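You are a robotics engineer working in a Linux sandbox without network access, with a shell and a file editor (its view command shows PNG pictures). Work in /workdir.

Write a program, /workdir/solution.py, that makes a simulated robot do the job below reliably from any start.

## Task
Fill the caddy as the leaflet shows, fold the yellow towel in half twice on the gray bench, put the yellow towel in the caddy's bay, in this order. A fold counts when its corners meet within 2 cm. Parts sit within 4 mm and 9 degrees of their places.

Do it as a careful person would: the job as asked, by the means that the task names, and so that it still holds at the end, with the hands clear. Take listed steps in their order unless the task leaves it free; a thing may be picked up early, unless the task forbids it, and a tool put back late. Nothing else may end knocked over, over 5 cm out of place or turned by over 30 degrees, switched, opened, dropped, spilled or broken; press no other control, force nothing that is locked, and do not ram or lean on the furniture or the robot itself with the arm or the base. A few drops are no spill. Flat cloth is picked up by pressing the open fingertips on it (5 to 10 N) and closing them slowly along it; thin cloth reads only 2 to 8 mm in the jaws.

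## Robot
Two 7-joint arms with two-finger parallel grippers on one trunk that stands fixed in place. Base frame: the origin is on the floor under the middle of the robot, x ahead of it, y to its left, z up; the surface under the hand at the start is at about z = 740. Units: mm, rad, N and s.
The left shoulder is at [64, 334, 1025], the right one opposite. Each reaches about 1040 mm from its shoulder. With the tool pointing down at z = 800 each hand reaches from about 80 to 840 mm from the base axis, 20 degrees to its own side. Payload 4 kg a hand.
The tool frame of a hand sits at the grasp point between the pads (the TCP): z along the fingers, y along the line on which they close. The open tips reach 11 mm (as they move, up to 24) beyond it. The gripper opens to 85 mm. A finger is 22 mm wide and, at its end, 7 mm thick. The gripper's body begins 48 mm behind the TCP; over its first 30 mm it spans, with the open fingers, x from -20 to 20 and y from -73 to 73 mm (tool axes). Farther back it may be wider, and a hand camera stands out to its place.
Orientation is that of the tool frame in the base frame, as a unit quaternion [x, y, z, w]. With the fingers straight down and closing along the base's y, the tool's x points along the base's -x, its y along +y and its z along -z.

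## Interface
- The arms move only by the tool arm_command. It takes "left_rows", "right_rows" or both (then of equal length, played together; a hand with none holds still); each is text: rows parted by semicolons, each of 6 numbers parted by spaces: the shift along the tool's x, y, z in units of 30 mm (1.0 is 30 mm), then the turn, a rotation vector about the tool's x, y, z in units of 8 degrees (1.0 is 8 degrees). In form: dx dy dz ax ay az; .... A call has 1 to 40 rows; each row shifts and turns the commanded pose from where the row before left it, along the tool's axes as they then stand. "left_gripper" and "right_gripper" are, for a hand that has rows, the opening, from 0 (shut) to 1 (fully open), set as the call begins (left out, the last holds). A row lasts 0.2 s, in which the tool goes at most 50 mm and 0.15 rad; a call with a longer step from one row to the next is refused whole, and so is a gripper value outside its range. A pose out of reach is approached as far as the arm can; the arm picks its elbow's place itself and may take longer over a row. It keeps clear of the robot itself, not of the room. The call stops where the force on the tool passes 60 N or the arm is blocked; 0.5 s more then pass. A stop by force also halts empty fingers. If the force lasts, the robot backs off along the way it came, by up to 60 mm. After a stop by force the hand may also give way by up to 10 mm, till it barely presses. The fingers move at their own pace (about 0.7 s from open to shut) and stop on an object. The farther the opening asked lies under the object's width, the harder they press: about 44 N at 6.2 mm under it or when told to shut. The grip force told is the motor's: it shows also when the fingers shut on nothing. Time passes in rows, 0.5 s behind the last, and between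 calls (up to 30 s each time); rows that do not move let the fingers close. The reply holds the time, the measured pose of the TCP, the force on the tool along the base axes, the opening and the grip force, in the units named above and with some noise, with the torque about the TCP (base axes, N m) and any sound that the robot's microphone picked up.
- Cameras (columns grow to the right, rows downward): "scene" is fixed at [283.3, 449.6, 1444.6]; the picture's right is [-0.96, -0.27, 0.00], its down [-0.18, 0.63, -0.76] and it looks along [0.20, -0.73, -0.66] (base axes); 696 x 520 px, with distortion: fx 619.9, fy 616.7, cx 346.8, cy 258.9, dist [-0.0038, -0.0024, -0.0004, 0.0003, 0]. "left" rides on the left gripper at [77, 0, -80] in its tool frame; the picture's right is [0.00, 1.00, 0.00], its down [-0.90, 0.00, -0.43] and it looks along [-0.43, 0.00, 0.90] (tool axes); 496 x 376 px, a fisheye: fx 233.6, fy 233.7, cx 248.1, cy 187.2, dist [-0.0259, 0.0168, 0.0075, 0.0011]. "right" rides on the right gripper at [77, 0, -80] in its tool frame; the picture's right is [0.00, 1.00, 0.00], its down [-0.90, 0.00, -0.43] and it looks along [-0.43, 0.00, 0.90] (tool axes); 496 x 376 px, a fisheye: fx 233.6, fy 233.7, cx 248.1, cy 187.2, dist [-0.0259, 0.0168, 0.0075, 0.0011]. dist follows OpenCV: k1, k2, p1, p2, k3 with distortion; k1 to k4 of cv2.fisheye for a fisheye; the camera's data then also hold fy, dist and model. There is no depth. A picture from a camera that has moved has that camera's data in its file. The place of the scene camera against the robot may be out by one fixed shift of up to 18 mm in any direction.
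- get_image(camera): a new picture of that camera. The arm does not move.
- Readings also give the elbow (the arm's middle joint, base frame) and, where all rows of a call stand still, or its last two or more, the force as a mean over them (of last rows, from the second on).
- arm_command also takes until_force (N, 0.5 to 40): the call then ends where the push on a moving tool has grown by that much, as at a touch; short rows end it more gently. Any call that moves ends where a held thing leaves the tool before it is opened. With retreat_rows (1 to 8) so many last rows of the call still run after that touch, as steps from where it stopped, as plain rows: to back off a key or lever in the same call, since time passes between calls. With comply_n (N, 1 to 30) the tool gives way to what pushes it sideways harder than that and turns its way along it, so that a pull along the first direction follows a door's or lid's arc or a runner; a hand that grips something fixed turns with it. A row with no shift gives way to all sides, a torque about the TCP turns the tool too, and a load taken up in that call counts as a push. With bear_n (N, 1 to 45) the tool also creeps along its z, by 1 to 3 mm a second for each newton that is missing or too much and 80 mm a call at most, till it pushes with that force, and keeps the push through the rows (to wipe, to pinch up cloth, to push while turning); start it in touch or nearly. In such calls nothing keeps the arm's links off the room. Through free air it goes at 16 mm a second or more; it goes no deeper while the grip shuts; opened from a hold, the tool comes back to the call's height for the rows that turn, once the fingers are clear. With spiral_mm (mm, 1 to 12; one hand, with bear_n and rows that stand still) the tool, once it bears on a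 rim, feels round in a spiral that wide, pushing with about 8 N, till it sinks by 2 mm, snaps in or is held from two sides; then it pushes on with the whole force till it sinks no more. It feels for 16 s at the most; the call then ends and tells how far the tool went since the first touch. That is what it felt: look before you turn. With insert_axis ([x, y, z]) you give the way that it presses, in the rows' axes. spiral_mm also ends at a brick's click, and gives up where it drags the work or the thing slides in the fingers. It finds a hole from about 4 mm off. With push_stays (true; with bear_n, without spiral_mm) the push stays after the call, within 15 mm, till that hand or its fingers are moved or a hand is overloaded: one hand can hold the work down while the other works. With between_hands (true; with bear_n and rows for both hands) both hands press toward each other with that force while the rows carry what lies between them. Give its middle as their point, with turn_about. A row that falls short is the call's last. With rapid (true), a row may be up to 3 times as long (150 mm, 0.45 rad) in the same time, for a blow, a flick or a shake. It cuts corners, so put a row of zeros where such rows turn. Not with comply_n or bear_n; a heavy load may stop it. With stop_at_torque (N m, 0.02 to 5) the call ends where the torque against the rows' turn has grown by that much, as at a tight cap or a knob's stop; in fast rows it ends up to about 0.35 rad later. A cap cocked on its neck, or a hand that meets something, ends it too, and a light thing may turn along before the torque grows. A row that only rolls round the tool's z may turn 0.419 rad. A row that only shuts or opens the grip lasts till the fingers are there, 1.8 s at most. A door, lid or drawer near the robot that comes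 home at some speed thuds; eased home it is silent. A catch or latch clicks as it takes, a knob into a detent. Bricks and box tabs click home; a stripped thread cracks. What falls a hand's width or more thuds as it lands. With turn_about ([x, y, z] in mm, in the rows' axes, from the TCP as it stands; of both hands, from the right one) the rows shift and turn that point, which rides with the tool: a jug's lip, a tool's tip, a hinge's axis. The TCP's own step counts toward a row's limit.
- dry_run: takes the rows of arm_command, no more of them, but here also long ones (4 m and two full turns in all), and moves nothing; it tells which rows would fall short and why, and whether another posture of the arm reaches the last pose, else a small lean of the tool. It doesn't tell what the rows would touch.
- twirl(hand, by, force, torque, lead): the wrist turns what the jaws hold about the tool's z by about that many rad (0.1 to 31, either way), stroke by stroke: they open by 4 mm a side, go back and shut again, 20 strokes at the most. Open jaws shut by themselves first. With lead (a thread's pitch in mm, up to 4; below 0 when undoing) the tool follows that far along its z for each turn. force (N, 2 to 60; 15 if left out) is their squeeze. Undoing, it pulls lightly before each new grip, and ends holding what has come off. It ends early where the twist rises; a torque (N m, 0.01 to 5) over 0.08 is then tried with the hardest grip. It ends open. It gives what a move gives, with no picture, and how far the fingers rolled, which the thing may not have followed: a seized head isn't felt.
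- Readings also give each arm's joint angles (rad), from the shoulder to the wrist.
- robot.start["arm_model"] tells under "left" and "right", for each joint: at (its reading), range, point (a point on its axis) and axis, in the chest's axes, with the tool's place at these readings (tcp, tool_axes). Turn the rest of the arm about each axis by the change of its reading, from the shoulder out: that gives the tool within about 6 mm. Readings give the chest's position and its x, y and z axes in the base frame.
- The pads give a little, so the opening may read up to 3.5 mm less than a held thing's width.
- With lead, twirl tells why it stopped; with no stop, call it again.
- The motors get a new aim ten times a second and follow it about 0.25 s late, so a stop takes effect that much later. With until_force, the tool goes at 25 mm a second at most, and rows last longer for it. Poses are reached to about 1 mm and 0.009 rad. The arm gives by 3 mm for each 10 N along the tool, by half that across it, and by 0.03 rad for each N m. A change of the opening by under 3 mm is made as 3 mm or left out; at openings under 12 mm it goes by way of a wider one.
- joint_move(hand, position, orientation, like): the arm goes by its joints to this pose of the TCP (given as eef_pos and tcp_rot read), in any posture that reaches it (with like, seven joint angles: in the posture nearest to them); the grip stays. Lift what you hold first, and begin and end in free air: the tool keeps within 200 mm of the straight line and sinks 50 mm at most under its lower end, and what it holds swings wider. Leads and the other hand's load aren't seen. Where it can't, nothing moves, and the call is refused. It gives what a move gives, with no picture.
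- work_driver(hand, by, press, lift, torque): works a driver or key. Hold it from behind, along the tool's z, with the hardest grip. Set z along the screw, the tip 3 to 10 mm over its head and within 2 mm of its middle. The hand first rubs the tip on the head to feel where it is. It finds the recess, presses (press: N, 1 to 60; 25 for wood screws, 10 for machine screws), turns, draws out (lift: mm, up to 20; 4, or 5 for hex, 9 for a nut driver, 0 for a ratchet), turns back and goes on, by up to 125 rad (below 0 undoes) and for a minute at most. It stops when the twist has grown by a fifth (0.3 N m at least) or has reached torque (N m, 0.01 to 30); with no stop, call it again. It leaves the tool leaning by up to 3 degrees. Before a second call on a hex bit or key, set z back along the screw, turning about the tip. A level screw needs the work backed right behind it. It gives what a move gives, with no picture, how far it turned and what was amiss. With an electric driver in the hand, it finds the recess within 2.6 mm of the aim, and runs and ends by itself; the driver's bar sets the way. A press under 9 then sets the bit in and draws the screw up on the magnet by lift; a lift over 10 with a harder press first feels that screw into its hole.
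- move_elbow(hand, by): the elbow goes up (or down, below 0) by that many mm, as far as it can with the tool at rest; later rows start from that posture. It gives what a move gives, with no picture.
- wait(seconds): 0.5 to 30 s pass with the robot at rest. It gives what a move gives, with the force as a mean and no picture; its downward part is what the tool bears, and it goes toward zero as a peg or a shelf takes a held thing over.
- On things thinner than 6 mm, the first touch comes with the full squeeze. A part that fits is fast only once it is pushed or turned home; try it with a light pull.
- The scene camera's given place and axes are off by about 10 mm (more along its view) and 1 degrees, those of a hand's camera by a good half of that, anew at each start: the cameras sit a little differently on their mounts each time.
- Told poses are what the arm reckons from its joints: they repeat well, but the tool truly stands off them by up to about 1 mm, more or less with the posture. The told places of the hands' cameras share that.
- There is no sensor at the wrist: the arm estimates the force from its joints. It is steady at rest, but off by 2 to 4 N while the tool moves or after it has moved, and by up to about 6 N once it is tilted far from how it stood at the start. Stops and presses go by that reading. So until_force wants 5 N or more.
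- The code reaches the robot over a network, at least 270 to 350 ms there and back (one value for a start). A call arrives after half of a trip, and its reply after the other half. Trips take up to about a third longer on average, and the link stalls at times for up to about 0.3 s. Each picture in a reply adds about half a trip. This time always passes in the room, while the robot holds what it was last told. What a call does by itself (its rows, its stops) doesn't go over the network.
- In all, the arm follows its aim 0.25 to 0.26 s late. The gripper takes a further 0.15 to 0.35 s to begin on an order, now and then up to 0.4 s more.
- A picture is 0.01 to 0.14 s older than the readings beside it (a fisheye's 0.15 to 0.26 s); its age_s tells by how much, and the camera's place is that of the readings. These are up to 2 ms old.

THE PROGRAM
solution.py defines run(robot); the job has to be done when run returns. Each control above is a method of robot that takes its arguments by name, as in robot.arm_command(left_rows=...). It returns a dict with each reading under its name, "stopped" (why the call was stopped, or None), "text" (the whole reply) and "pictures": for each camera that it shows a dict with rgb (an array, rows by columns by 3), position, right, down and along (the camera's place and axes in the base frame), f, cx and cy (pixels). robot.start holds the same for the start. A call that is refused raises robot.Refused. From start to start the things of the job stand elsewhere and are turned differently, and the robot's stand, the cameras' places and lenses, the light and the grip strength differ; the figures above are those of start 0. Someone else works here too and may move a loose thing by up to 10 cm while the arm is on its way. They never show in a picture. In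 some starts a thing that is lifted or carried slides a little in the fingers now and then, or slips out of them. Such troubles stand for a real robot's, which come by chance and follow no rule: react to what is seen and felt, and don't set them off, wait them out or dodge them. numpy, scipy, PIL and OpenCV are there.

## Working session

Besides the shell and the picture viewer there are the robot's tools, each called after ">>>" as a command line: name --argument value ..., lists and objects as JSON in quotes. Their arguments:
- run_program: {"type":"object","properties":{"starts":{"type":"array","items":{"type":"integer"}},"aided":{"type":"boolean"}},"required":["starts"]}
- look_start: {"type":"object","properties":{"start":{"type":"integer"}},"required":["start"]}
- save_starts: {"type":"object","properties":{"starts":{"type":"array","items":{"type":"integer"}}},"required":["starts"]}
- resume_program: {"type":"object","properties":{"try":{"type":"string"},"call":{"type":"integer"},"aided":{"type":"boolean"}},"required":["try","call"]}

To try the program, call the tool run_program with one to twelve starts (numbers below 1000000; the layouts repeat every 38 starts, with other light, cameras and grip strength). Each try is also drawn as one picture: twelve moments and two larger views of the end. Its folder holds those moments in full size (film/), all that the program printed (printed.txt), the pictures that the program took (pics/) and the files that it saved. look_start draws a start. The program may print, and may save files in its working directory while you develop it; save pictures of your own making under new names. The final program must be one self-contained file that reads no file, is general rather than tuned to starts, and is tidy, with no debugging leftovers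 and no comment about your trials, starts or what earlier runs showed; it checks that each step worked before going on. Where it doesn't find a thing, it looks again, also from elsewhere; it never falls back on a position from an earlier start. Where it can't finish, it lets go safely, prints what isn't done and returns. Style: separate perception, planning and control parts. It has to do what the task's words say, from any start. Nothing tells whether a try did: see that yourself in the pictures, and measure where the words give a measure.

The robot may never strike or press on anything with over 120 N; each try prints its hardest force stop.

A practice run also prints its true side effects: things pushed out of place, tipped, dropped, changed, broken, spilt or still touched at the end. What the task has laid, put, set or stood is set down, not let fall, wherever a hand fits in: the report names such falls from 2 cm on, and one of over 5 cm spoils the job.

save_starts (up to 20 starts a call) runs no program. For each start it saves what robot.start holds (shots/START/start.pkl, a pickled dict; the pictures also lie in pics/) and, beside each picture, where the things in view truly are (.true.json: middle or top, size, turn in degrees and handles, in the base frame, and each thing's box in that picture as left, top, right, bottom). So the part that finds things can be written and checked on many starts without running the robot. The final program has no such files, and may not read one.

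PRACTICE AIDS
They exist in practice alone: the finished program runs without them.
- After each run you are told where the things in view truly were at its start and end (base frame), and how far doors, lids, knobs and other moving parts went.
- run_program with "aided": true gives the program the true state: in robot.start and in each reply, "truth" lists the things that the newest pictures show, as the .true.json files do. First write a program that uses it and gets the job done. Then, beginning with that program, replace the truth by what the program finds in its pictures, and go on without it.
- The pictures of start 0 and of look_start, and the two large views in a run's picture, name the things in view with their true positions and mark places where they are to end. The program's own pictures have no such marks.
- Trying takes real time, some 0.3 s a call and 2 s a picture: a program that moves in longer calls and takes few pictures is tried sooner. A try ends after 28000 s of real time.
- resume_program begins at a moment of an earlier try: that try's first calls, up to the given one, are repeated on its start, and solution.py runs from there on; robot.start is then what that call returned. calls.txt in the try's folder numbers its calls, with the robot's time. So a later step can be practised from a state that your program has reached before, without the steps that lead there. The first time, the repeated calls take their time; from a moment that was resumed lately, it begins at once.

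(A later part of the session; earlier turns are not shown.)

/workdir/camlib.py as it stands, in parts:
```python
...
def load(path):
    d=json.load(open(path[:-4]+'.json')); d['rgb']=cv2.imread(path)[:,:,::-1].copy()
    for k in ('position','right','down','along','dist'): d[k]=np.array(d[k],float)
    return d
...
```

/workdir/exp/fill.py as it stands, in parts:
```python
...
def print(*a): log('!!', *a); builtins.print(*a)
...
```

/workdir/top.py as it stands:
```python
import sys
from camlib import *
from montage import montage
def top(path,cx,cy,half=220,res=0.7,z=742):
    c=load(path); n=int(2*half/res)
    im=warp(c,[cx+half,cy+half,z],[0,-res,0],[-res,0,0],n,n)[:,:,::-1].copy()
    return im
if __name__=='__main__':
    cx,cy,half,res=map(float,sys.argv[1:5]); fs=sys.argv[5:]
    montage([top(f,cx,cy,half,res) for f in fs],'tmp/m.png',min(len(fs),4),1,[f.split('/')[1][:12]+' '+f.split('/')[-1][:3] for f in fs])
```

```bash
cd /workdir; for r in 008 009 010; do echo "=== $r"; awk '/^def run\(robot\)/{f=1} f' runs/${r}_start7/solution.py | cut -c1-220; done; ls runs/008_start7 runs/010_start7; cat vw.py; cat tmp/top.py
```

```text
=== 008
def run(robot):
    b=B2(robot)
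    t=b.thing('yellow towel'); c=np.array(t['centre'])
    bench=b.thing('gray bench')['top']; cad=b.thing('green caddy')['centre']
    X=bench[0]-200; Y0=cad[1]+106+70; Yc=Y0+170
    C=V(540,Yc-60,0)
    R=ori(-90); b.travel('left',V(c[0],c[1]+20,960),R)
    out=towel_outline(b.look('left'),c)
    hull=cv2.convexHull(out.astype(np.float32),returnPoints=False)[:,0]
    i=min(hull,key=lambda i:bisector(out,i)[1])
    d,a=bisector(out,i); print('vertex',out[i],a)
    pinch3(b,'left',out[i]+20*d,near_yaw(ang(d),-150),0.5)
    p=b.pose('left')[0]
    b.path({'left':[(p+V(0,0,100),None),(C+V(0,0,1050),ori(-110,25)),(C+V(0,0,1370),ori(-70,65))]},tail=3,left_gripper=0)
    h='right'
    for it in range(4):
        L=take_lowest(b,h,1000 if h=='right' else 915); print('L',L)
        if L>335: break
        run2(b,swing(b,C+V(0,0,1200),L*0.8,55))
        o=other(h)
        b.still(o,2,grip=1); b.rel(o,-130*dirv(YAW[o])+V(0,0,0))
        b.go(h,C+V(0,0,1290 if h=='right' else 1370),ori(YAW[h],50 if h=='right' else 65),tail=3)
        h=o
    def both(x,z,L,pitch=15): return {'left':(V(x,Yc+L/2,z),ori(-80,pitch)),'right':(V(x,Yc-L/2,z),ori(80,pitch))}
    run2(b,swing(b,V(540,Yc,1100),L-15,45)+[both(X+130,1020,L,30)],tail=2); b.look('right')
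    run2(b,[both(X+130,975,L,25),both(X+40,930,L),both(X-90,810,L),both(X-150,785,L)],step=30,tail=2)
    b.still('right',2,grip=0.6)
    b.rel('right',[0,-30,120])
    b.go('right',[X-60,Yc-90,1000],ori(80,5),grip=1,tail=1)
    out=towel_outline(b.look('right'),[X,Yc])
=== 009
def run(robot):
    b=B2(robot)
    c=b.look('right')
    bench=b.thing('gray bench')['top']; cad=[610,-215]
    X=bench[0]-200; Y0=cad[1]+106+70; Yc=Y0+170
    out=towel_outline(c,[X,Yc])
    i=np.argmax(out[:,0]); d,a=bisector(out,i); print('vertex',out[i],a,d)
    pinch3(b,'right',out[i]+20*d,near_yaw(ang(d),120),0.45)
    b.still('right',1,grip=0)
    pl,pr=b.pose('left')[0],b.pose('right')[0]; L=np.linalg.norm(pl-pr); print('L',L)
    def both(x,z,L,pitch=15): return {'left':(V(x,Yc+L/2,z),ori(-80,pitch)),'right':(V(x,Yc-L/2,z),ori(100,pitch))}
    run2(b,[{'left':(pl+V(0,0,120),None),'right':(pr+V(0,0,120),None)},both(X+20,1020,L-20,25),both(X+20,1120,L-20,35)],tail=3)
    b.look('right')
    for k in range(7):
        run2(b,[both(X+20,1120,L-10+10*k,35)],tail=3); F=np.array(b.r['left_wrist_force'])-b.r['right_wrist_force']; print('L',L-10+10*k,F,b.r['left_width'],b.r['right_width'])
        if k==0: F0=F
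        if abs(F[1]-F0[1])>8: break
    L=L-10+10*k-8
    b.look('right')
    run2(b,[both(X+200,1090,L,30),both(X+200,1060,L,30),both(X+110,1010,L,25),both(X-110,800,L,10),both(X-150,775,L,10)],step=30,tail=2)
    b.look('right')
    run2(b,[both(X-150,775,L,10)],left_gripper=0.5,right_gripper=0.5,tail=3)
    run2(b,[both(X-160,900,L+60,10),both(X-160,1000,L+200,10)],left_gripper=0.5,right_gripper=0.5)
    b.go('left',[X-30,Yc+20,1060],ori(-90,0),grip=1,tail=1)
    out=towel_outline(b.look('left'),[X,Yc])
=== 010
def run(robot):
    b=B2(robot)
    X=535; Yc=131; L=286
    def both(x,z,L,pitch=15,lean=0): return {'left':(V(x,Yc+L/2,z),Ry(-lean)@ori(-90,pitch)),'right':(V(x,Yc-L/2,z),Ry(-lean)@ori(90,pitch))}
    run2(b,[both(X+200,1050,L,20,35),both(X+200,1030,L,20,35)],tail=2); b.look('right')
    run2(b,[both(X+110,980,L,20,35),both(X-90,800,L,10,25),both(X-140,772,L,10,20)],step=30,tail=2)
    b.look('right')
    run2(b,[both(X-140,772,L,10,20)],left_gripper=0.3,right_gripper=0.3,tail=3)
    run2(b,[both(X-170,830,L+20,10,10),both(X-160,1000,L+300,10)])
    b.go('left',[X-30,Yc+20,1060],ori(-90,0),grip=1,tail=1)
    out=towel_outline(b.look('left'),[X,Yc])
runs/008_start7:
calls.txt
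film
film.png
log.txt
pics
printed.txt
solution.py

runs/010_start7:
calls.txt
film
film.png
log.txt
pics
printed.txt
solution.py
import sys
from dev import *
V=views(sys.argv[1]); cols=int(sys.argv[2]) if len(sys.argv)>2 else 4
if len(sys.argv)>3: V=eval('V['+sys.argv[3]+']') if ':' in sys.argv[3] else [v for v in V if v.n in eval(sys.argv[3]+',')]
show([v.rgb[:330,28:468] for v in V],cols,min(1.3,1400/cols/440),[f'{v.side[0]}{v.n}' for v in V])
import sys; sys.path.insert(0,'/workdir')
from dev import *
# top.py cols run:n,n ... : rectified views with true corners
ims=[];L=[]
for a in sys.argv[2:]:
    run,ns=a.split(':'); d=pickle.load(open(f'runs/{run}/scene.pkl','rb')); sc=Scene(d['bench'],*[Pose(*f) for f in d['frames']]); S=Site(sc)
    for v in views(run,'right',d['mount']):
        if v.n in eval(ns+','):
            im=plane(v,Pose(S.corner),-30,480,-30,500,1.5,4).copy()
            for k,c in enumerate(v.truth.get('yellow towel',{}).get('own_corners',[])):
                q=v.on_level(v.project(np.array(c,float)),744)-S.corner; cv2.putText(im,str(k),(int((500-q[1])/1.5)-3,int((480-q[0])/1.5)+3),0,0.4,(255,0,0),1)
            ims.append(im); L.append(f'{run[4:]} {v.n}')
show(ims,int(sys.argv[1]),min(1.5,1300/353/int(sys.argv[1])),L)
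```

View /workdir/runs/008_start7/film.png

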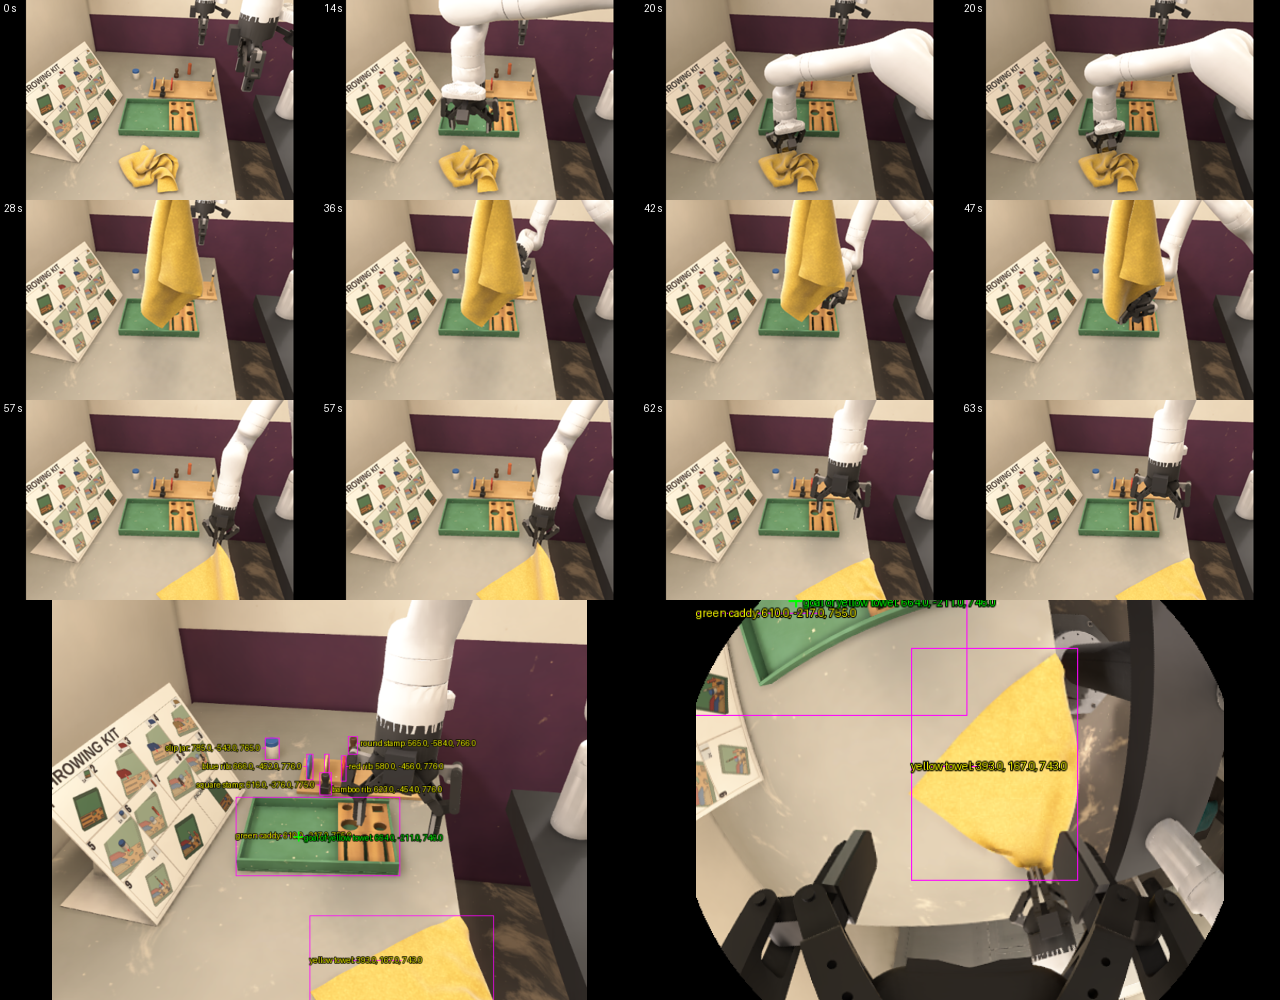

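```bash
cd /workdir; grep -v '^ *#\|^  ' runs/008_start7/printed.txt | cut -c1-200 | head -40; for s in 0 11 14; do echo == $s; grep -v '^ *#\|^  ' runs/008_start$s/printed.txt | cut -c1-200 | head -12; done
```

```text
== 0
== 11
== 14
```

```bash
cd /workdir; for s in 7 13 21 30; do echo == $s; grep -B7 'did not catch' runs/036_start$s/log.txt | grep -v 'bear_n.: 7} *$' | grep 'bear_n\|catch\|until' | cut -c1-190 | head -8; done; grep -B4 'slipped' runs/036_start*/log.txt | cut -c1-210 | head -24; cat dev.py | head -70
```

```text
== 7
  #87 arm_c t211.8 r405 l[491.2 205.3 770.6] F[-0.6  0.7  1.7] w35.5 q[ 0.1  1.8 -0.2  0.6  1.2] {'until_force': 10} 
  #89 arm_c t219.9 r434 l[492.  204.9 766.5] F[0.4 1.2 8.2] w1.5 q[ 0.1  1.8 -0.2  0.6  1.2] {'bear_n': 7, 'left_gripper': 0.0} 
!! towel: the fingers did not catch it
  #130 arm_c t329.5 r656 l[746.4 386.3 770.8] F[-1.1 -0.2 -0.5] w36.5 q[ 0.4  0.7 -0.4  1.3  0.2] {'until_force': 10} 
  #132 arm_c t337.6 r688 l[748.3 384.5 768.4] F[-1.  -1.1  6.2] w7.2 q[ 0.4  0.7 -0.4  1.3  0.2] {'bear_n': 7, 'left_gripper': 0.0} 
!! towel: the fingers did not catch it
  #155 arm_c t400.7 r839 r[525.6  78.2 771.7] F[0.  0.5 0.7] w31.5 q[-0.4  1.1  0.4  1.   1.5] {'until_force': 10} 
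  #157 arm_c t405.1 r854 r[527.4  80.1 764.7] F[ 0.5 -2.1  7.4] w0.0 q[-0.4  1.1  0.4  1.   1.5] {'bear_n': 7, 'right_gripper': 0.0} 
== 13
  #35 arm_c t87.5 r185 l[435.5 117.3 770.4] F[ 0.  -1.1  0.9] w36.4 q[-0.1  1.9  0.1  0.5  0.2] {'until_force': 10} 
  #37 arm_c t95.6 r204 l[436.2 117.2 766.2] F[-0.8 -0.9  6.5] w2.4 q[-0.1  1.9  0.1  0.5  0.2] {'bear_n': 7, 'left_gripper': 0.0} 
!! towel: the fingers did not catch it
  #171 arm_c t443.7 r949 l[466.  314.4 771.4] F[0.1 1.2 1. ] w36.4 q[-0.4  2.   0.5  0.6  0.8] {'until_force': 10} 
  #173 arm_c t451.9 r966 l[466.2 314.7 765.6] F[-1.2  2.1  7.1] w3.7 q[-0.4  2.   0.5  0.6  0.8] {'bear_n': 7, 'left_gripper': 0.0} 
!! towel: the fingers did not catch it
  #185 arm_c t479.5 r998 r[455.1 314.1 769.6] F[-0.4 -0.7  1.2] w40.5 q[-0.1  0.4  0.1  1.3  0.8] {'until_force': 10} 
  #187 arm_c t487.6 r1025 r[456.3 317.  765.9] F[-2.4 -1.3  7.1] w4.4 q[-0.1  0.3  0.1  1.3  0.8] {'bear_n': 7, 'right_gripper': 0.0} 
== 21
  #140 arm_c t369.6 r806 r[612.9 280.7 771.6] F[ 0.6 -1.4  6.3] w39.5 q[ 0.2  0.5 -0.3  1.  -1.3] {'until_force': 10} 
  #142 arm_c t373.9 r819 r[614.6 283.  765.4] F[-0.5 -1.9  4.7] w0.0 q[ 0.2  0.4 -0.3  1.  -1.3] {'bear_n': 7, 'right_gripper': 0.0} 
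!! towel: the fingers did not catch it
== 30
  #191 arm_c t485.5 r1137 l[437.5 128.4 770.2] F[-0.3 -1.8  3.3] w36.5 q[-0.3  1.9  0.4  0.6  0.4] {'until_force': 10} 
  #193 arm_c t490.8 r1154 l[438.8 127.8 765.3] F[1.  0.1 7.7] w0.0 q[-0.3  1.9  0.4  0.6  0.4] {'bear_n': 7, 'left_gripper': 0.0} 
!! towel: the fingers did not catch it
  #241 arm_c t610.1 r1450 l[490.1 183.6 770.3] F[-0.5  0.3  2.6] w36.0 q[ 0.   1.8 -0.   0.6 -1.5] {'until_force': 10} 
  #243 arm_c t618.2 r1477 l[490.2 183.  766.4] F[-2.1  0.9  6.7] w3.2 q[ 0.   1.8 -0.   0.6 -1.5] {'bear_n': 7, 'left_gripper': 0.0} 
!! towel: the fingers did not catch it
  #255 arm_c t644.7 r1520 r[517.3  27.5 769.8] F[0.4 0.4 0.8] w40.0 q[ 0.3  1.3 -0.3  0.9 -0.9] {'until_force': 10} 
  #257 arm_c t652.8 r1544 r[518.4  27.8 765.3] F[-0.1  0.6  6.7] w2.0 q[ 0.3  1.3 -0.3  0.9 -0.9] {'bear_n': 7, 'right_gripper': 0.0} 
runs/036_start13/log.txt-  #84 arm_c t215.2 r441 l[530.4 397.2 764.4] F[-2.1 -0.4  6.5] w36.7 q[ 0.1  1.8 -0.1  0.6 -0.6] {'bear_n': 7} 
runs/036_start13/log.txt-  #85 arm_c t221.2 r459 l[530.9 397.5 766.2] F[-0.6  1.8  6.9] w3.1 q[ 0.1  1.8 -0.1  0.6 -0.6] {'bear_n': 7, 'left_gripper': 0.0} 
runs/036_start13/log.txt-!!   pinch l w3.1 at[251,373] corner 72
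runs/036_start13/log.txt-  #86 arm_c t223.5 r468 l[528.7 397.9 913.2] F[ 0.7  0.3 -0.1] w2.7 q[ 0.1  1.6 -0.1  1.  -0.6] {'left_gripper': 0.0} 
runs/036_start13/log.txt:!! towel: it slipped from the fingers
--
runs/036_start21/log.txt-  #220 arm_c t582.8 r1380 l[548.  240.7 766.8] F[-0.1 -0.3  7. ] w2.8 q[ 0.1  1.7 -0.1  0.7 -1.5] {'bear_n': 7, 'left_gripper': 0.0} 
runs/036_start21/log.txt-!!   pinch l w2.8 at[154,171] corner 34
runs/036_start21/log.txt-  #221 arm_c t585.0 r1390 l[544.  240.  909.1] F[-1.5 -0.2 -2.6] w2.8 q[ 0.1  1.6 -0.1  1.  -1.6] {'left_gripper': 0.0} 
runs/036_start21/log.txt-  #222 arm_c t593.1 r1417 l[790.  479.8 778.4] F[-2.2 -0.1 -1.4] w2.8 q[ 0.   0.5 -0.   1.3 -0.6] {'left_gripper': 0.0} 
runs/036_start21/log.txt:!! towel: it slipped from the fingers
--
runs/036_start7/log.txt-  #55 arm_c t130.7 r249 l[556.9 279.5 764.8] F[-2.  -0.5  7.3] w36.9 q[ 0.7  1.7 -0.8  0.9 -0.9] {'bear_n': 7} 
runs/036_start7/log.txt-  #56 arm_c t136.7 r263 l[557.6 279.8 766.2] F[ 0.3 -0.9  7.9] w2.5 q[ 0.7  1.7 -0.8  0.9 -0.9] {'bear_n': 7, 'left_gripper': 0.0} 
runs/036_start7/log.txt-!!   pinch l w2.5 at[216,329] corner 11
runs/036_start7/log.txt-  #57 arm_c t139.0 r270 l[556.2 280.3 911.8] F[-0.6  0.7 -0.2] w2.1 q[ 0.9  1.5 -0.6  1.2 -1.1] {'left_gripper': 0.0} 
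runs/036_start7/log.txt:!! towel: it slipped from the fingers
import glob,pickle,json,sys,os
_src=''.join(open(f).read() for f in sorted(glob.glob('/workdir/src/[0-8]*.py')))
exec(compile(_src,'src','exec'))
np.set_printoptions(precision=1,suppress=True,linewidth=170)
def loadpic(path):
    d=json.load(open(path[:-4]+'.json')); d['rgb']=cv2.imread(path)[:,:,::-1].copy(); return d
def pics(run,cam=''):
    fs=sorted(glob.glob(f'/workdir/runs/{run}/pics/*{cam}.png'),key=lambda x:int(x.split('/')[-1].split('_')[0]))
    return [f for f in fs if not f.split('/')[-1].startswith('000')]
def views(run,cam='',mount=np.zeros(6)):
    out=[]
    rs=[r for r in recs(run) if cam in r['camera']]
    for f,r in zip(pics(run,cam)[-len(rs):],rs):
        h=r['camera']; g=r['reading']; v=View(loadpic(f),mount,Pose(g[h+'_eef_pos'],Rotation.from_quat(g[h+'_tcp_rot']).as_matrix()),g[h+'_width']); v.truth={t['name']:t for t in r['truth'] or []}; v.n=r['n']; v.side=h; out.append(v)
    return out
def u8(a): return np.clip(a,0,255).astype(np.uint8)
def recs(run): return pickle.load(open(f'/workdir/runs/{run}/rec.pkl','rb'))
def truth0(i):
    T={}
    for c in ('scene','left','right'):
        for t in json.load(open(f'/workdir/shots/{i%38}/pics/000_{c}.true.json'))['things']: T[t['name']]=t
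    return T
def plane(v,P,x0,x1,y0,y1,res,z=0):
    X,Y=np.meshgrid(np.arange(x1,x0,-res),np.arange(y1,y0,-res),indexing='ij')
    m=v.project(P.apply(np.stack([X,Y,0*X+z],-1))).astype(np.float32)
    return u8(cv2.remap(v.rgb,m[...,0],m[...,1],cv2.INTER_CUBIC))
def show(ims,cols,scale=1,labels=None,path='/workdir/tmp/m.png'):
    h=max(i.shape[0] for i in ims); w=max(i.shape[1] for i in ims); rows=-(-len(ims)//cols)
    M=np.zeros((rows*h,cols*w,3),np.uint8)
    for k,i in enumerate(ims):
        i=u8(i)
        if i.ndim==2: i=np.dstack([i]*3)
        M[k//cols*h:k//cols*h+i.shape[0],k%cols*w:k%cols*w+i.shape[1]]=i[:,:,::-1]
    M=cv2.resize(M,None,fx=scale,fy=scale,interpolation=cv2.INTER_AREA if scale<1 else cv2.INTER_CUBIC)
    for k,l in enumerate(labels or []): cv2.putText(M,str(l),(int(k%cols*w*scale)+3,int(k//cols*h*scale)+13),0,0.45,(0,255,255),1)
    cv2.imwrite(path,M)
def caddy_true(i):
    t=truth0(i)['green caddy']; return Pose([*t['centre'][:2],740],rot_z(t['yaw']+90))
def true_pose(part,t):
    R=rot_z(t['yaw']+90)
    return Pose(np.array(t['centre'])-R@part.middle*[1,1,0]-[0,0,t['centre'][2]-t['foot_top_z'][0]],R)
def draw(v,part,pose,im,k=1,o=(0,0),col=(0,255,0)):
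    for vert,c in part.pieces:
        h=cv2.convexHull(((v.project(pose.apply(vert))-o+0.5)*k-0.5).astype(np.float32)); cv2.polylines(im,[np.round(h*16).astype(np.int32)],True,col,1,cv2.LINE_AA,4)
def crop(v,part,pose,half=40,k=3,more=()):
    c=np.round(v.project(pose.apply(part.middle))).astype(int)-half
    im=cv2.warpAffine(u8(v.rgb),np.float32([[k,0,(0.5-c[0])*k-0.5],[0,k,(0.5-c[1])*k-0.5]]),(2*half*k,2*half*k),flags=cv2.INTER_CUBIC)
    draw(v,part,pose,im,k,c)
    for p in more: draw(v,part,p,im,k,c,(255,0,255))
    return im
PART={p.name:p for p in KIT}
def scene_of(st):
    M=pickle.load(open('/workdir/tmp/mounts.pkl','rb')); m,cp,cR=M[st]; C=Pose(cp,cR); vs=views(f'011_start{st}','right',m)[:4]
    be=find_bench(vs); L=find_leaflet(vs,C) or Pose([be[0]+570,be[2]+690,740])
    return Scene(be,C,find_board(vs,C),L),vs
import re
def mount_of(run):
    for l in open(f'/workdir/runs/{run}/log.txt'):
        if l.startswith('> mount'): return np.array(eval(l[8:]))
def events(run,pat):
    out=[];last=None
    for l in open(f'/workdir/runs/{run}/log.txt'):
        m=re.match(r'#(\d+) img',l)
        if m: last=int(m.group(1))
        if re.search(pat,l): out.append((last,l.strip()))
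    return out
def bench_true(i):
    T=truth0(i)
    if 'gray bench' not in T:
        return (345.,1125.,-860.,520.)
```

```bash
cd /workdir; sed -n '84,88p' runs/036_start13/calls.txt | cut -c1-300; python3 - <<'E'
import pickle
for s in (7,13,21,30):
    R=pickle.load(open(f'runs/036_start{s}/rec.pkl','rb'))
    print([(r['reading']['left_width'],r['reading']['left_finger_force']) for r in R if r['reading']['left_width']<20])
E
tail -5 runs/036_start13/printed.txt | cut -c1-200; grep -c . runs/036_start13/log.txt; sed -n '70,140p' dev.py; cat tmp/mock.py
```

```text
84 215.2 s arm_command
85 221.2 s arm_command
86 223.5 s arm_command
87 225.2 s arm_command
88 227.5 s arm_command
[(2.5, 42.0), (2.9, 41.5), (2.5, 41.9), (1.5, 42.0), (3.6, 15.5), (2.5, 41.9), (2.9, 41.5)]
[(2.4, 7.3), (2.4, 20.7), (2.0, 6.1), (3.7, 20.4), (2.4, 20.6), (2.7, 5.2), (2.4, 20.9), (2.4, 8.6)]
[(2.8, 6.3), (2.4, 39.8), (2.1, 39.9), (2.4, 15.6), (2.8, 8.3), (2.4, 39.5), (2.8, 16.7), (3.1, 39.8), (3.5, 37.2), (2.4, 39.8), (2.8, 7.9), (2.4, 39.5)]
[(2.5, 11.7), (3.5, 41.7), (4.0, 41.6), (2.8, 41.7), (2.8, 10.2), (3.2, 42.0), (2.5, 41.8), (6.0, 29.9), (2.8, 42.1), (4.0, 14.9), (3.2, 41.7), (2.8, 42.3)]
towel: no two opposite corners were found
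towel: the fingers did not catch it
towel: the fingers did not catch it
towel: no two opposite corners were found
FAILED 
305
        return (345.,1125.,-860.,520.)
    b=T['gray bench']['top']; return (b[0]-390,b[0]+390,b[1]-690,b[1]+690)
def drawo(v,o,h=3):
    im=u8(v.rgb).copy()
    if o: cv2.polylines(im,[np.round(v.project(o.border+h*UP)*16).astype(np.int32)],True,(255,0,255),1,cv2.LINE_AA,4)
    return im
import sys; sys.path.insert(0,'/workdir')
from dev import *
def segd(a,b,c,d):
    s=np.linspace(0,1,12)[:,None]; return np.linalg.norm((a+(b-a)*s)[:,None]-(c+(d-c)*s)[None],axis=2).min()
def links(reach,pose):
    w=pose.p-reach.hand*pose.R[:,2]; t=w-reach.shoulder; d=min(np.linalg.norm(t),734.9); al=unit(t)
    rise=np.arccos((reach.upper**2+d*d-reach.fore**2)/(2*reach.upper*d)); e=reach.shoulder+reach.upper*(np.cos(rise)*al+np.sin(rise)*unit(UP-al*al[2]))
    return [(reach.shoulder,e,55),(e,w,50),(w,pose.backed(110).p,46),(pose.backed(110).p,pose.p,20),(pose.apply(vec(40,0,-105)),pose.apply(vec(80,0,-105)),22)]
class Fake(Outline):
    def __init__(s,corners):
        c=np.array(corners); b=np.vstack([np.linspace(p,q,int(distance(p,q)/1.5),endpoint=False) for p,q in zip(c,np.roll(c,-1,0))])
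        Outline.__init__(s,b,[])
        assert s.area>0
def rect(c,d,l,w): return Fake([c+rot_z(d)@vec(a*l/2,b*w/2,0) for a,b in ((1,1),(-1,1),(-1,-1),(1,-1))])
class MRig(Rig):
    def __init__(s,st):
        class R: pass
        R.start=st; s.robot=R; s.reading=dict(st); s.left,s.right=Arm(s,'left'),Arm(s,'right'); s.tag=''; s.stats={}
        for a in (s.left,s.right): s.put(a,PARKED[a.side],a.reach.posture([PARKED[a.side]])[0][0]); s.reading[a.side+'_finger_force']=40
    def put(s,a,p,q):
        s.reading.update({a.side+'_eef_pos':p.p,a.side+'_tcp_rot':Rotation.from_matrix(p.R).as_quat(),a.side+'_joint angles':q,a.side+'_elbow':[0,0,2000]}); a.aim=p
    def play(s,paths,opening=None,settle=1,**o):
        st=s.stats.setdefault(s.tag,[9,999,0,0]); n=len(next(iter(paths.values()))); st[3]+=0.2*(n+settle)+1
        for k in range(n):
            for a,path in paths.items():
                sl,q=a.reach.follow([path[k]],a.joints); old=st[0]; st[0]=min(st[0],sl); s.put(a,path[k],q)
                if sl<0<=old: print('  SLACK',s.tag,sys._getframe(2).f_code.co_name,sys._getframe(3).f_code.co_name,a.side,k,n,path[k].p,path[k].R[:,2],round(path[k].yaw),q)
                if 'bear_n' in o: st[2]=max(st[2],np.degrees(np.arccos(-path[k].R[2,2])))
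            oc=st[1]
            if k%2==0: st[1]=min(st[1],min(segd(a,b,c,d)-r-r2 for a,b,r in links(s.left.reach,s.left.aim) for c,d,r2 in links(s.right.reach,s.right.aim)))
            if st[1]<10<=oc: print('  CLEAR',s.tag,sys._getframe(2).f_code.co_name,k,n,s.left.aim.p,s.left.aim.R[:,2],s.right.aim.p,s.right.aim.R[:,2])
Arm.look=lambda s:None
def regroup(s,goal,onward=None): print('REGROUP',s.side,s.rig.tag); s.rig.put(s,goal,s.reach.posture([goal])[0][0])
Arm.regroup=regroup
Q=[]
import dev; dev.find_towel=lambda *a: Q.pop(0)()
def sim(i,swap=False):
    rig=MRig(pickle.load(open(f'shots/{i}/start.pkl','rb'))); be=bench_true(i); C=caddy_true(i)
    if i==21: be=(395,1175,-810,570)
    if i==24: be=(245,1025,-910,470)
    sc=Scene(be,C,Pose([500,-700,740]),Pose([be[0]+570,be[2]+690,740])); F=Folder(rig,sc); S=F.site
    A,B=TOWEL[::-1] if not swap else TOWEL
    tw=at_height(truth0(i)['yellow towel']['centre'],740)
    rig.tag='fetch'; Q[:]=[lambda:rect(tw,30,150,150)]; F.fetch()
    rig.tag='open'
    Q[:]=[lambda:Fake([S.at(400,410),S.at(130,330),S.at(112,122),S.at(320,140)]),lambda:Fake([S.at(283,410),S.at(95,165),S.at(318,0)])]
    F.open_out(Fake([S.at(330,60),S.at(240,210),S.at(110,200),S.at(170,70)]))
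    rig.tag='relay'; Q[:]=[lambda:0]*9; Q[0]=lambda:rect(F.place,0,A,B); F.rest(F.left); o=F.look(F.place,400,3); F.lay_anew(o,o.panel(0))
    for tag,d,l,w in (('fold1',0,A,B),('fold2',F1[2]+90,B,A/2),('stow',0,B/2,A/2),('end',-90,B/2,A/2)):
        rig.tag=tag; Q[0]=lambda:rect(F.place,d,l,w); F.advance()
    print(i,S.corner[:2].round(),' '.join(f'{k} {v[0]:.2f}/{v[1]:.0f}/{v[2]:.0f}' for k,v in rig.stats.items()), [round(v[3]) for v in rig.stats.values()] if i==3 else '')
for f in eval(os.environ.get('F1','[F1[:]]')):
    F1[:]=f; print(f)
    for i in eval(sys.argv[1]): sim(i,len(sys.argv)>2)
```

```bash
cd /workdir; python3 - <<'E'
import pickle
for s in (7,13,21):
    R=pickle.load(open(f'runs/036_start{s}/rec.pkl','rb'))
    print([(r['n'],r['reading']['left_width'],r['reading']['left_finger_force']) for r in R if r['reading']['left_width']<20])
E
sed -n '/#30 /,/#62 /p' runs/036_start21/log.txt | cut -c1-150
```

```text
[(43, 2.5, 42.0), (76, 2.9, 41.5), (119, 2.5, 41.9), (152, 1.5, 42.0), (188, 3.6, 15.5), (206, 2.5, 41.9), (224, 2.9, 41.5)]
[(54, 2.4, 7.3), (72, 2.4, 20.7), (116, 2.0, 6.1), (131, 3.7, 20.4), (151, 2.4, 20.6), (208, 2.7, 5.2), (225, 2.4, 20.9), (243, 2.4, 8.6)]
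[(41, 2.8, 6.3), (56, 2.4, 39.8), (72, 2.1, 39.9), (94, 2.4, 15.6), (109, 2.8, 8.3), (125, 2.4, 39.5), (160, 2.8, 16.7), (176, 3.1, 39.8), (191, 3.5, 37.2), (240, 2.4, 39.8), (255, 2.8, 7.9), (270, 2.4, 39.5)]
  #30 arm_c t78.0 r152 r[ 603.4  155.1 1042.9] F[ 0.2 -1.   1.6] w84.7 q[ 0.   0.6 -0.1  1.4  0.7] {'right_gripper': 1.0} 
#31 img right
!!   look#31 area 0.34 cut 0 C [[268,154,1],[368,60,6],[162,211,18],[70,165,5]]
!! STEP open_out #31 t78.0
  #32 arm_c t82.6 r157 r[ 493.8 -160.8 1064.5] F[-0.2 -1.5  1.6] w84.7 q[ 0.4  1.3 -0.2  1.4 -0.6]  
  #33 arm_c t85.5 r160 l[484.4 232.2 863.5] F[-0.2 -0.5 -0.2] w36.0 q[ 0.3  1.8 -0.2  0.8 -1.5] {'left_gripper': 0.42} 
  #34 arm_c t86.8 r162 l[484.1 232.1 816. ] F[-1.5 -0.6  2.2] w36.0 q[ 0.3  1.9 -0.3  0.7 -1.5]  
  #35 arm_c t89.7 r164 l[484.4 231.9 771.6] F[ 0.3 -0.4  0.6] w36.0 q[ 0.3  1.9 -0.3  0.6 -1.5] {'until_force': 10} 
  #36 arm_c t91.8 r167 l[485.  232.1 764.1] F[-3.5  0.1  7. ] w36.4 q[ 0.3  1.9 -0.3  0.6 -1.5] {'bear_n': 7} 
  #37 arm_c t97.9 r192 l[486.1 231.6 765.5] F[-0.4 -1.   6. ] w3.1 q[ 0.3  1.9 -0.3  0.6 -1.5] {'bear_n': 7, 'left_gripper': 0.0} 
!!   pinch l w3.1 at[92,162] corner 5
  #38 arm_c t100.3 r201 l[484.3 232.2 911.7] F[ 0.   0.  -1.7] w2.8 q[ 0.4  1.8 -0.2  1.  -1.6] {'left_gripper': 0.0} 
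  #39 arm_c t108.4 r229 l[791.2 478.5 777.7] F[-1.7  0.6 -0.1] w2.8 q[ 0.2  0.5 -0.2  1.3 -0.5] {'left_gripper': 0.0} 
  #40 arm_c t112.3 r240 r[552.8 157.8 977.3] F[ 1.9 -1.2  1.7] w84.7 q[-0.   0.6 -0.1  1.4  0.7] {'right_gripper': 1.0} 
#41 img right
!!   look#41 area 0.34 cut 104 C [[334,303,1],[155,156,24],[193,284,31],[396,416,7]]
  #42 arm_c t114.6 r247 l[791.1 478.  777.2] F[-1.1 -0.1 -0.9] w39.9 q[ 0.2  0.5 -0.2  1.3 -0.5] {'left_gripper': 0.47} 
  #43 arm_c t116.9 r250 l[787.1 477.4 870.7] F[-1.3  0.6 -1.1] w39.9 q[ 0.2  0.5 -0.2  1.4 -0.5]  
  #44 arm_c t119.6 r253 l[ 513.8  568.2 1013.7] F[-0.6  0.5 -0.5] w39.9 q[ 0.3  1.3 -0.2  1.4 -0.4]  
  #45 arm_c t121.5 r255 r[ 610.9  224.6 1040.3] F[-0.3 -2.8  1.5] w84.7 q[ 0.   0.6 -0.   1.2  0.6] {'right_gripper': 1.0} 
#46 img right
!!   look#46 area 0.45 cut 0 C [[334,303,1],[155,156,24],[192,285,30],[388,429,1]]
  #47 arm_c t126.3 r261 r[ 494.1 -160.6 1064. ] F[2.  0.5 1.1] w84.7 q[ 0.4  1.3 -0.2  1.4 -0.6]  
  #48 arm_c t130.6 r265 l[562.  237.2 862.5] F[-1.5  0.1  0.4] w36.0 q[-0.2  1.5  0.1  0.9  0.6] {'left_gripper': 0.42} 
  #49 arm_c t131.9 r266 l[562.6 237.1 816.4] F[-1.  -0.5 -0.1] w36.0 q[-0.2  1.6  0.2  0.8  0.6]  
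  #50 arm_c t134.8 r270 l[562.4 237.2 770.8] F[-0.5 -0.3 -0.1] w36.0 q[-0.2  1.6  0.2  0.7  0.6] {'until_force': 10} 
  #51 arm_c t136.9 r273 l[562.7 237.4 763.9] F[-0.6 -0.7  6.1] w36.0 q[-0.2  1.6  0.2  0.7  0.6] {'bear_n': 7} 
  #52 arm_c t139.5 r279 l[564.8 238.1 765.3] F[0.1 0.3 6.8] w2.4 q[-0.2  1.6  0.2  0.7  0.6] {'bear_n': 7, 'left_gripper': 0.0} 
!!   pinch l w2.4 at[171,169] corner 9
  #53 arm_c t141.8 r286 l[561.9 237.1 911.2] F[-2.  -0.6 -1.3] w2.4 q[-0.2  1.5  0.1  1.1  0.6] {'left_gripper': 0.0} 
  #54 arm_c t150.0 r311 l[790.6 478.2 775.8] F[-2.4 -0.4  0. ] w2.4 q[ 0.2  0.5 -0.1  1.3 -0.6] {'left_gripper': 0.0} 
  #55 arm_c t153.9 r326 r[552.4 157.9 976.1] F[-0.3 -0.8  2.4] w84.7 q[-0.   0.6 -0.1  1.4  0.7] {'right_gripper': 1.0} 
#56 img right
!!   look#56 area 0.34 cut 131 C [[235,241,6],[403,414,20],[260,333,1],[245,135,10]]
  #57 arm_c t156.3 r334 l[790.6 478.4 775.7] F[-1.5  0.5 -1.1] w40.2 q[ 0.2  0.5 -0.1  1.3 -0.6] {'left_gripper': 0.47} 
  #58 arm_c t158.6 r338 l[785.6 477.7 870. ] F[-0.5 -0.6 -1. ] w40.2 q[ 0.1  0.5 -0.2  1.4 -0.5]  
  #59 arm_c t161.2 r341 l[ 513.4  569.1 1013. ] F[-1.  -0.5 -0.3] w40.2 q[ 0.2  1.3 -0.1  1.3 -0.5]  
  #60 arm_c t163.2 r343 r[ 612.1  223.6 1039.8] F[ 2.4 -1.9  1.6] w84.7 q[-0.   0.6 -0.   1.2  0.6] {'right_gripper': 1.0} 
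#61 img right
!!   look#61 area 0.46 cut 0 C [[235,240,5],[415,405,25],[259,332,1],[245,135,10]]
  #62 arm_c t167.8 r348 r[ 494.4 -161.2 1063.5] F[ 2.3 -0.7 -0.8] w84.7 q[ 0.4  1.3 -0.1  1.4 -0.6]  
```

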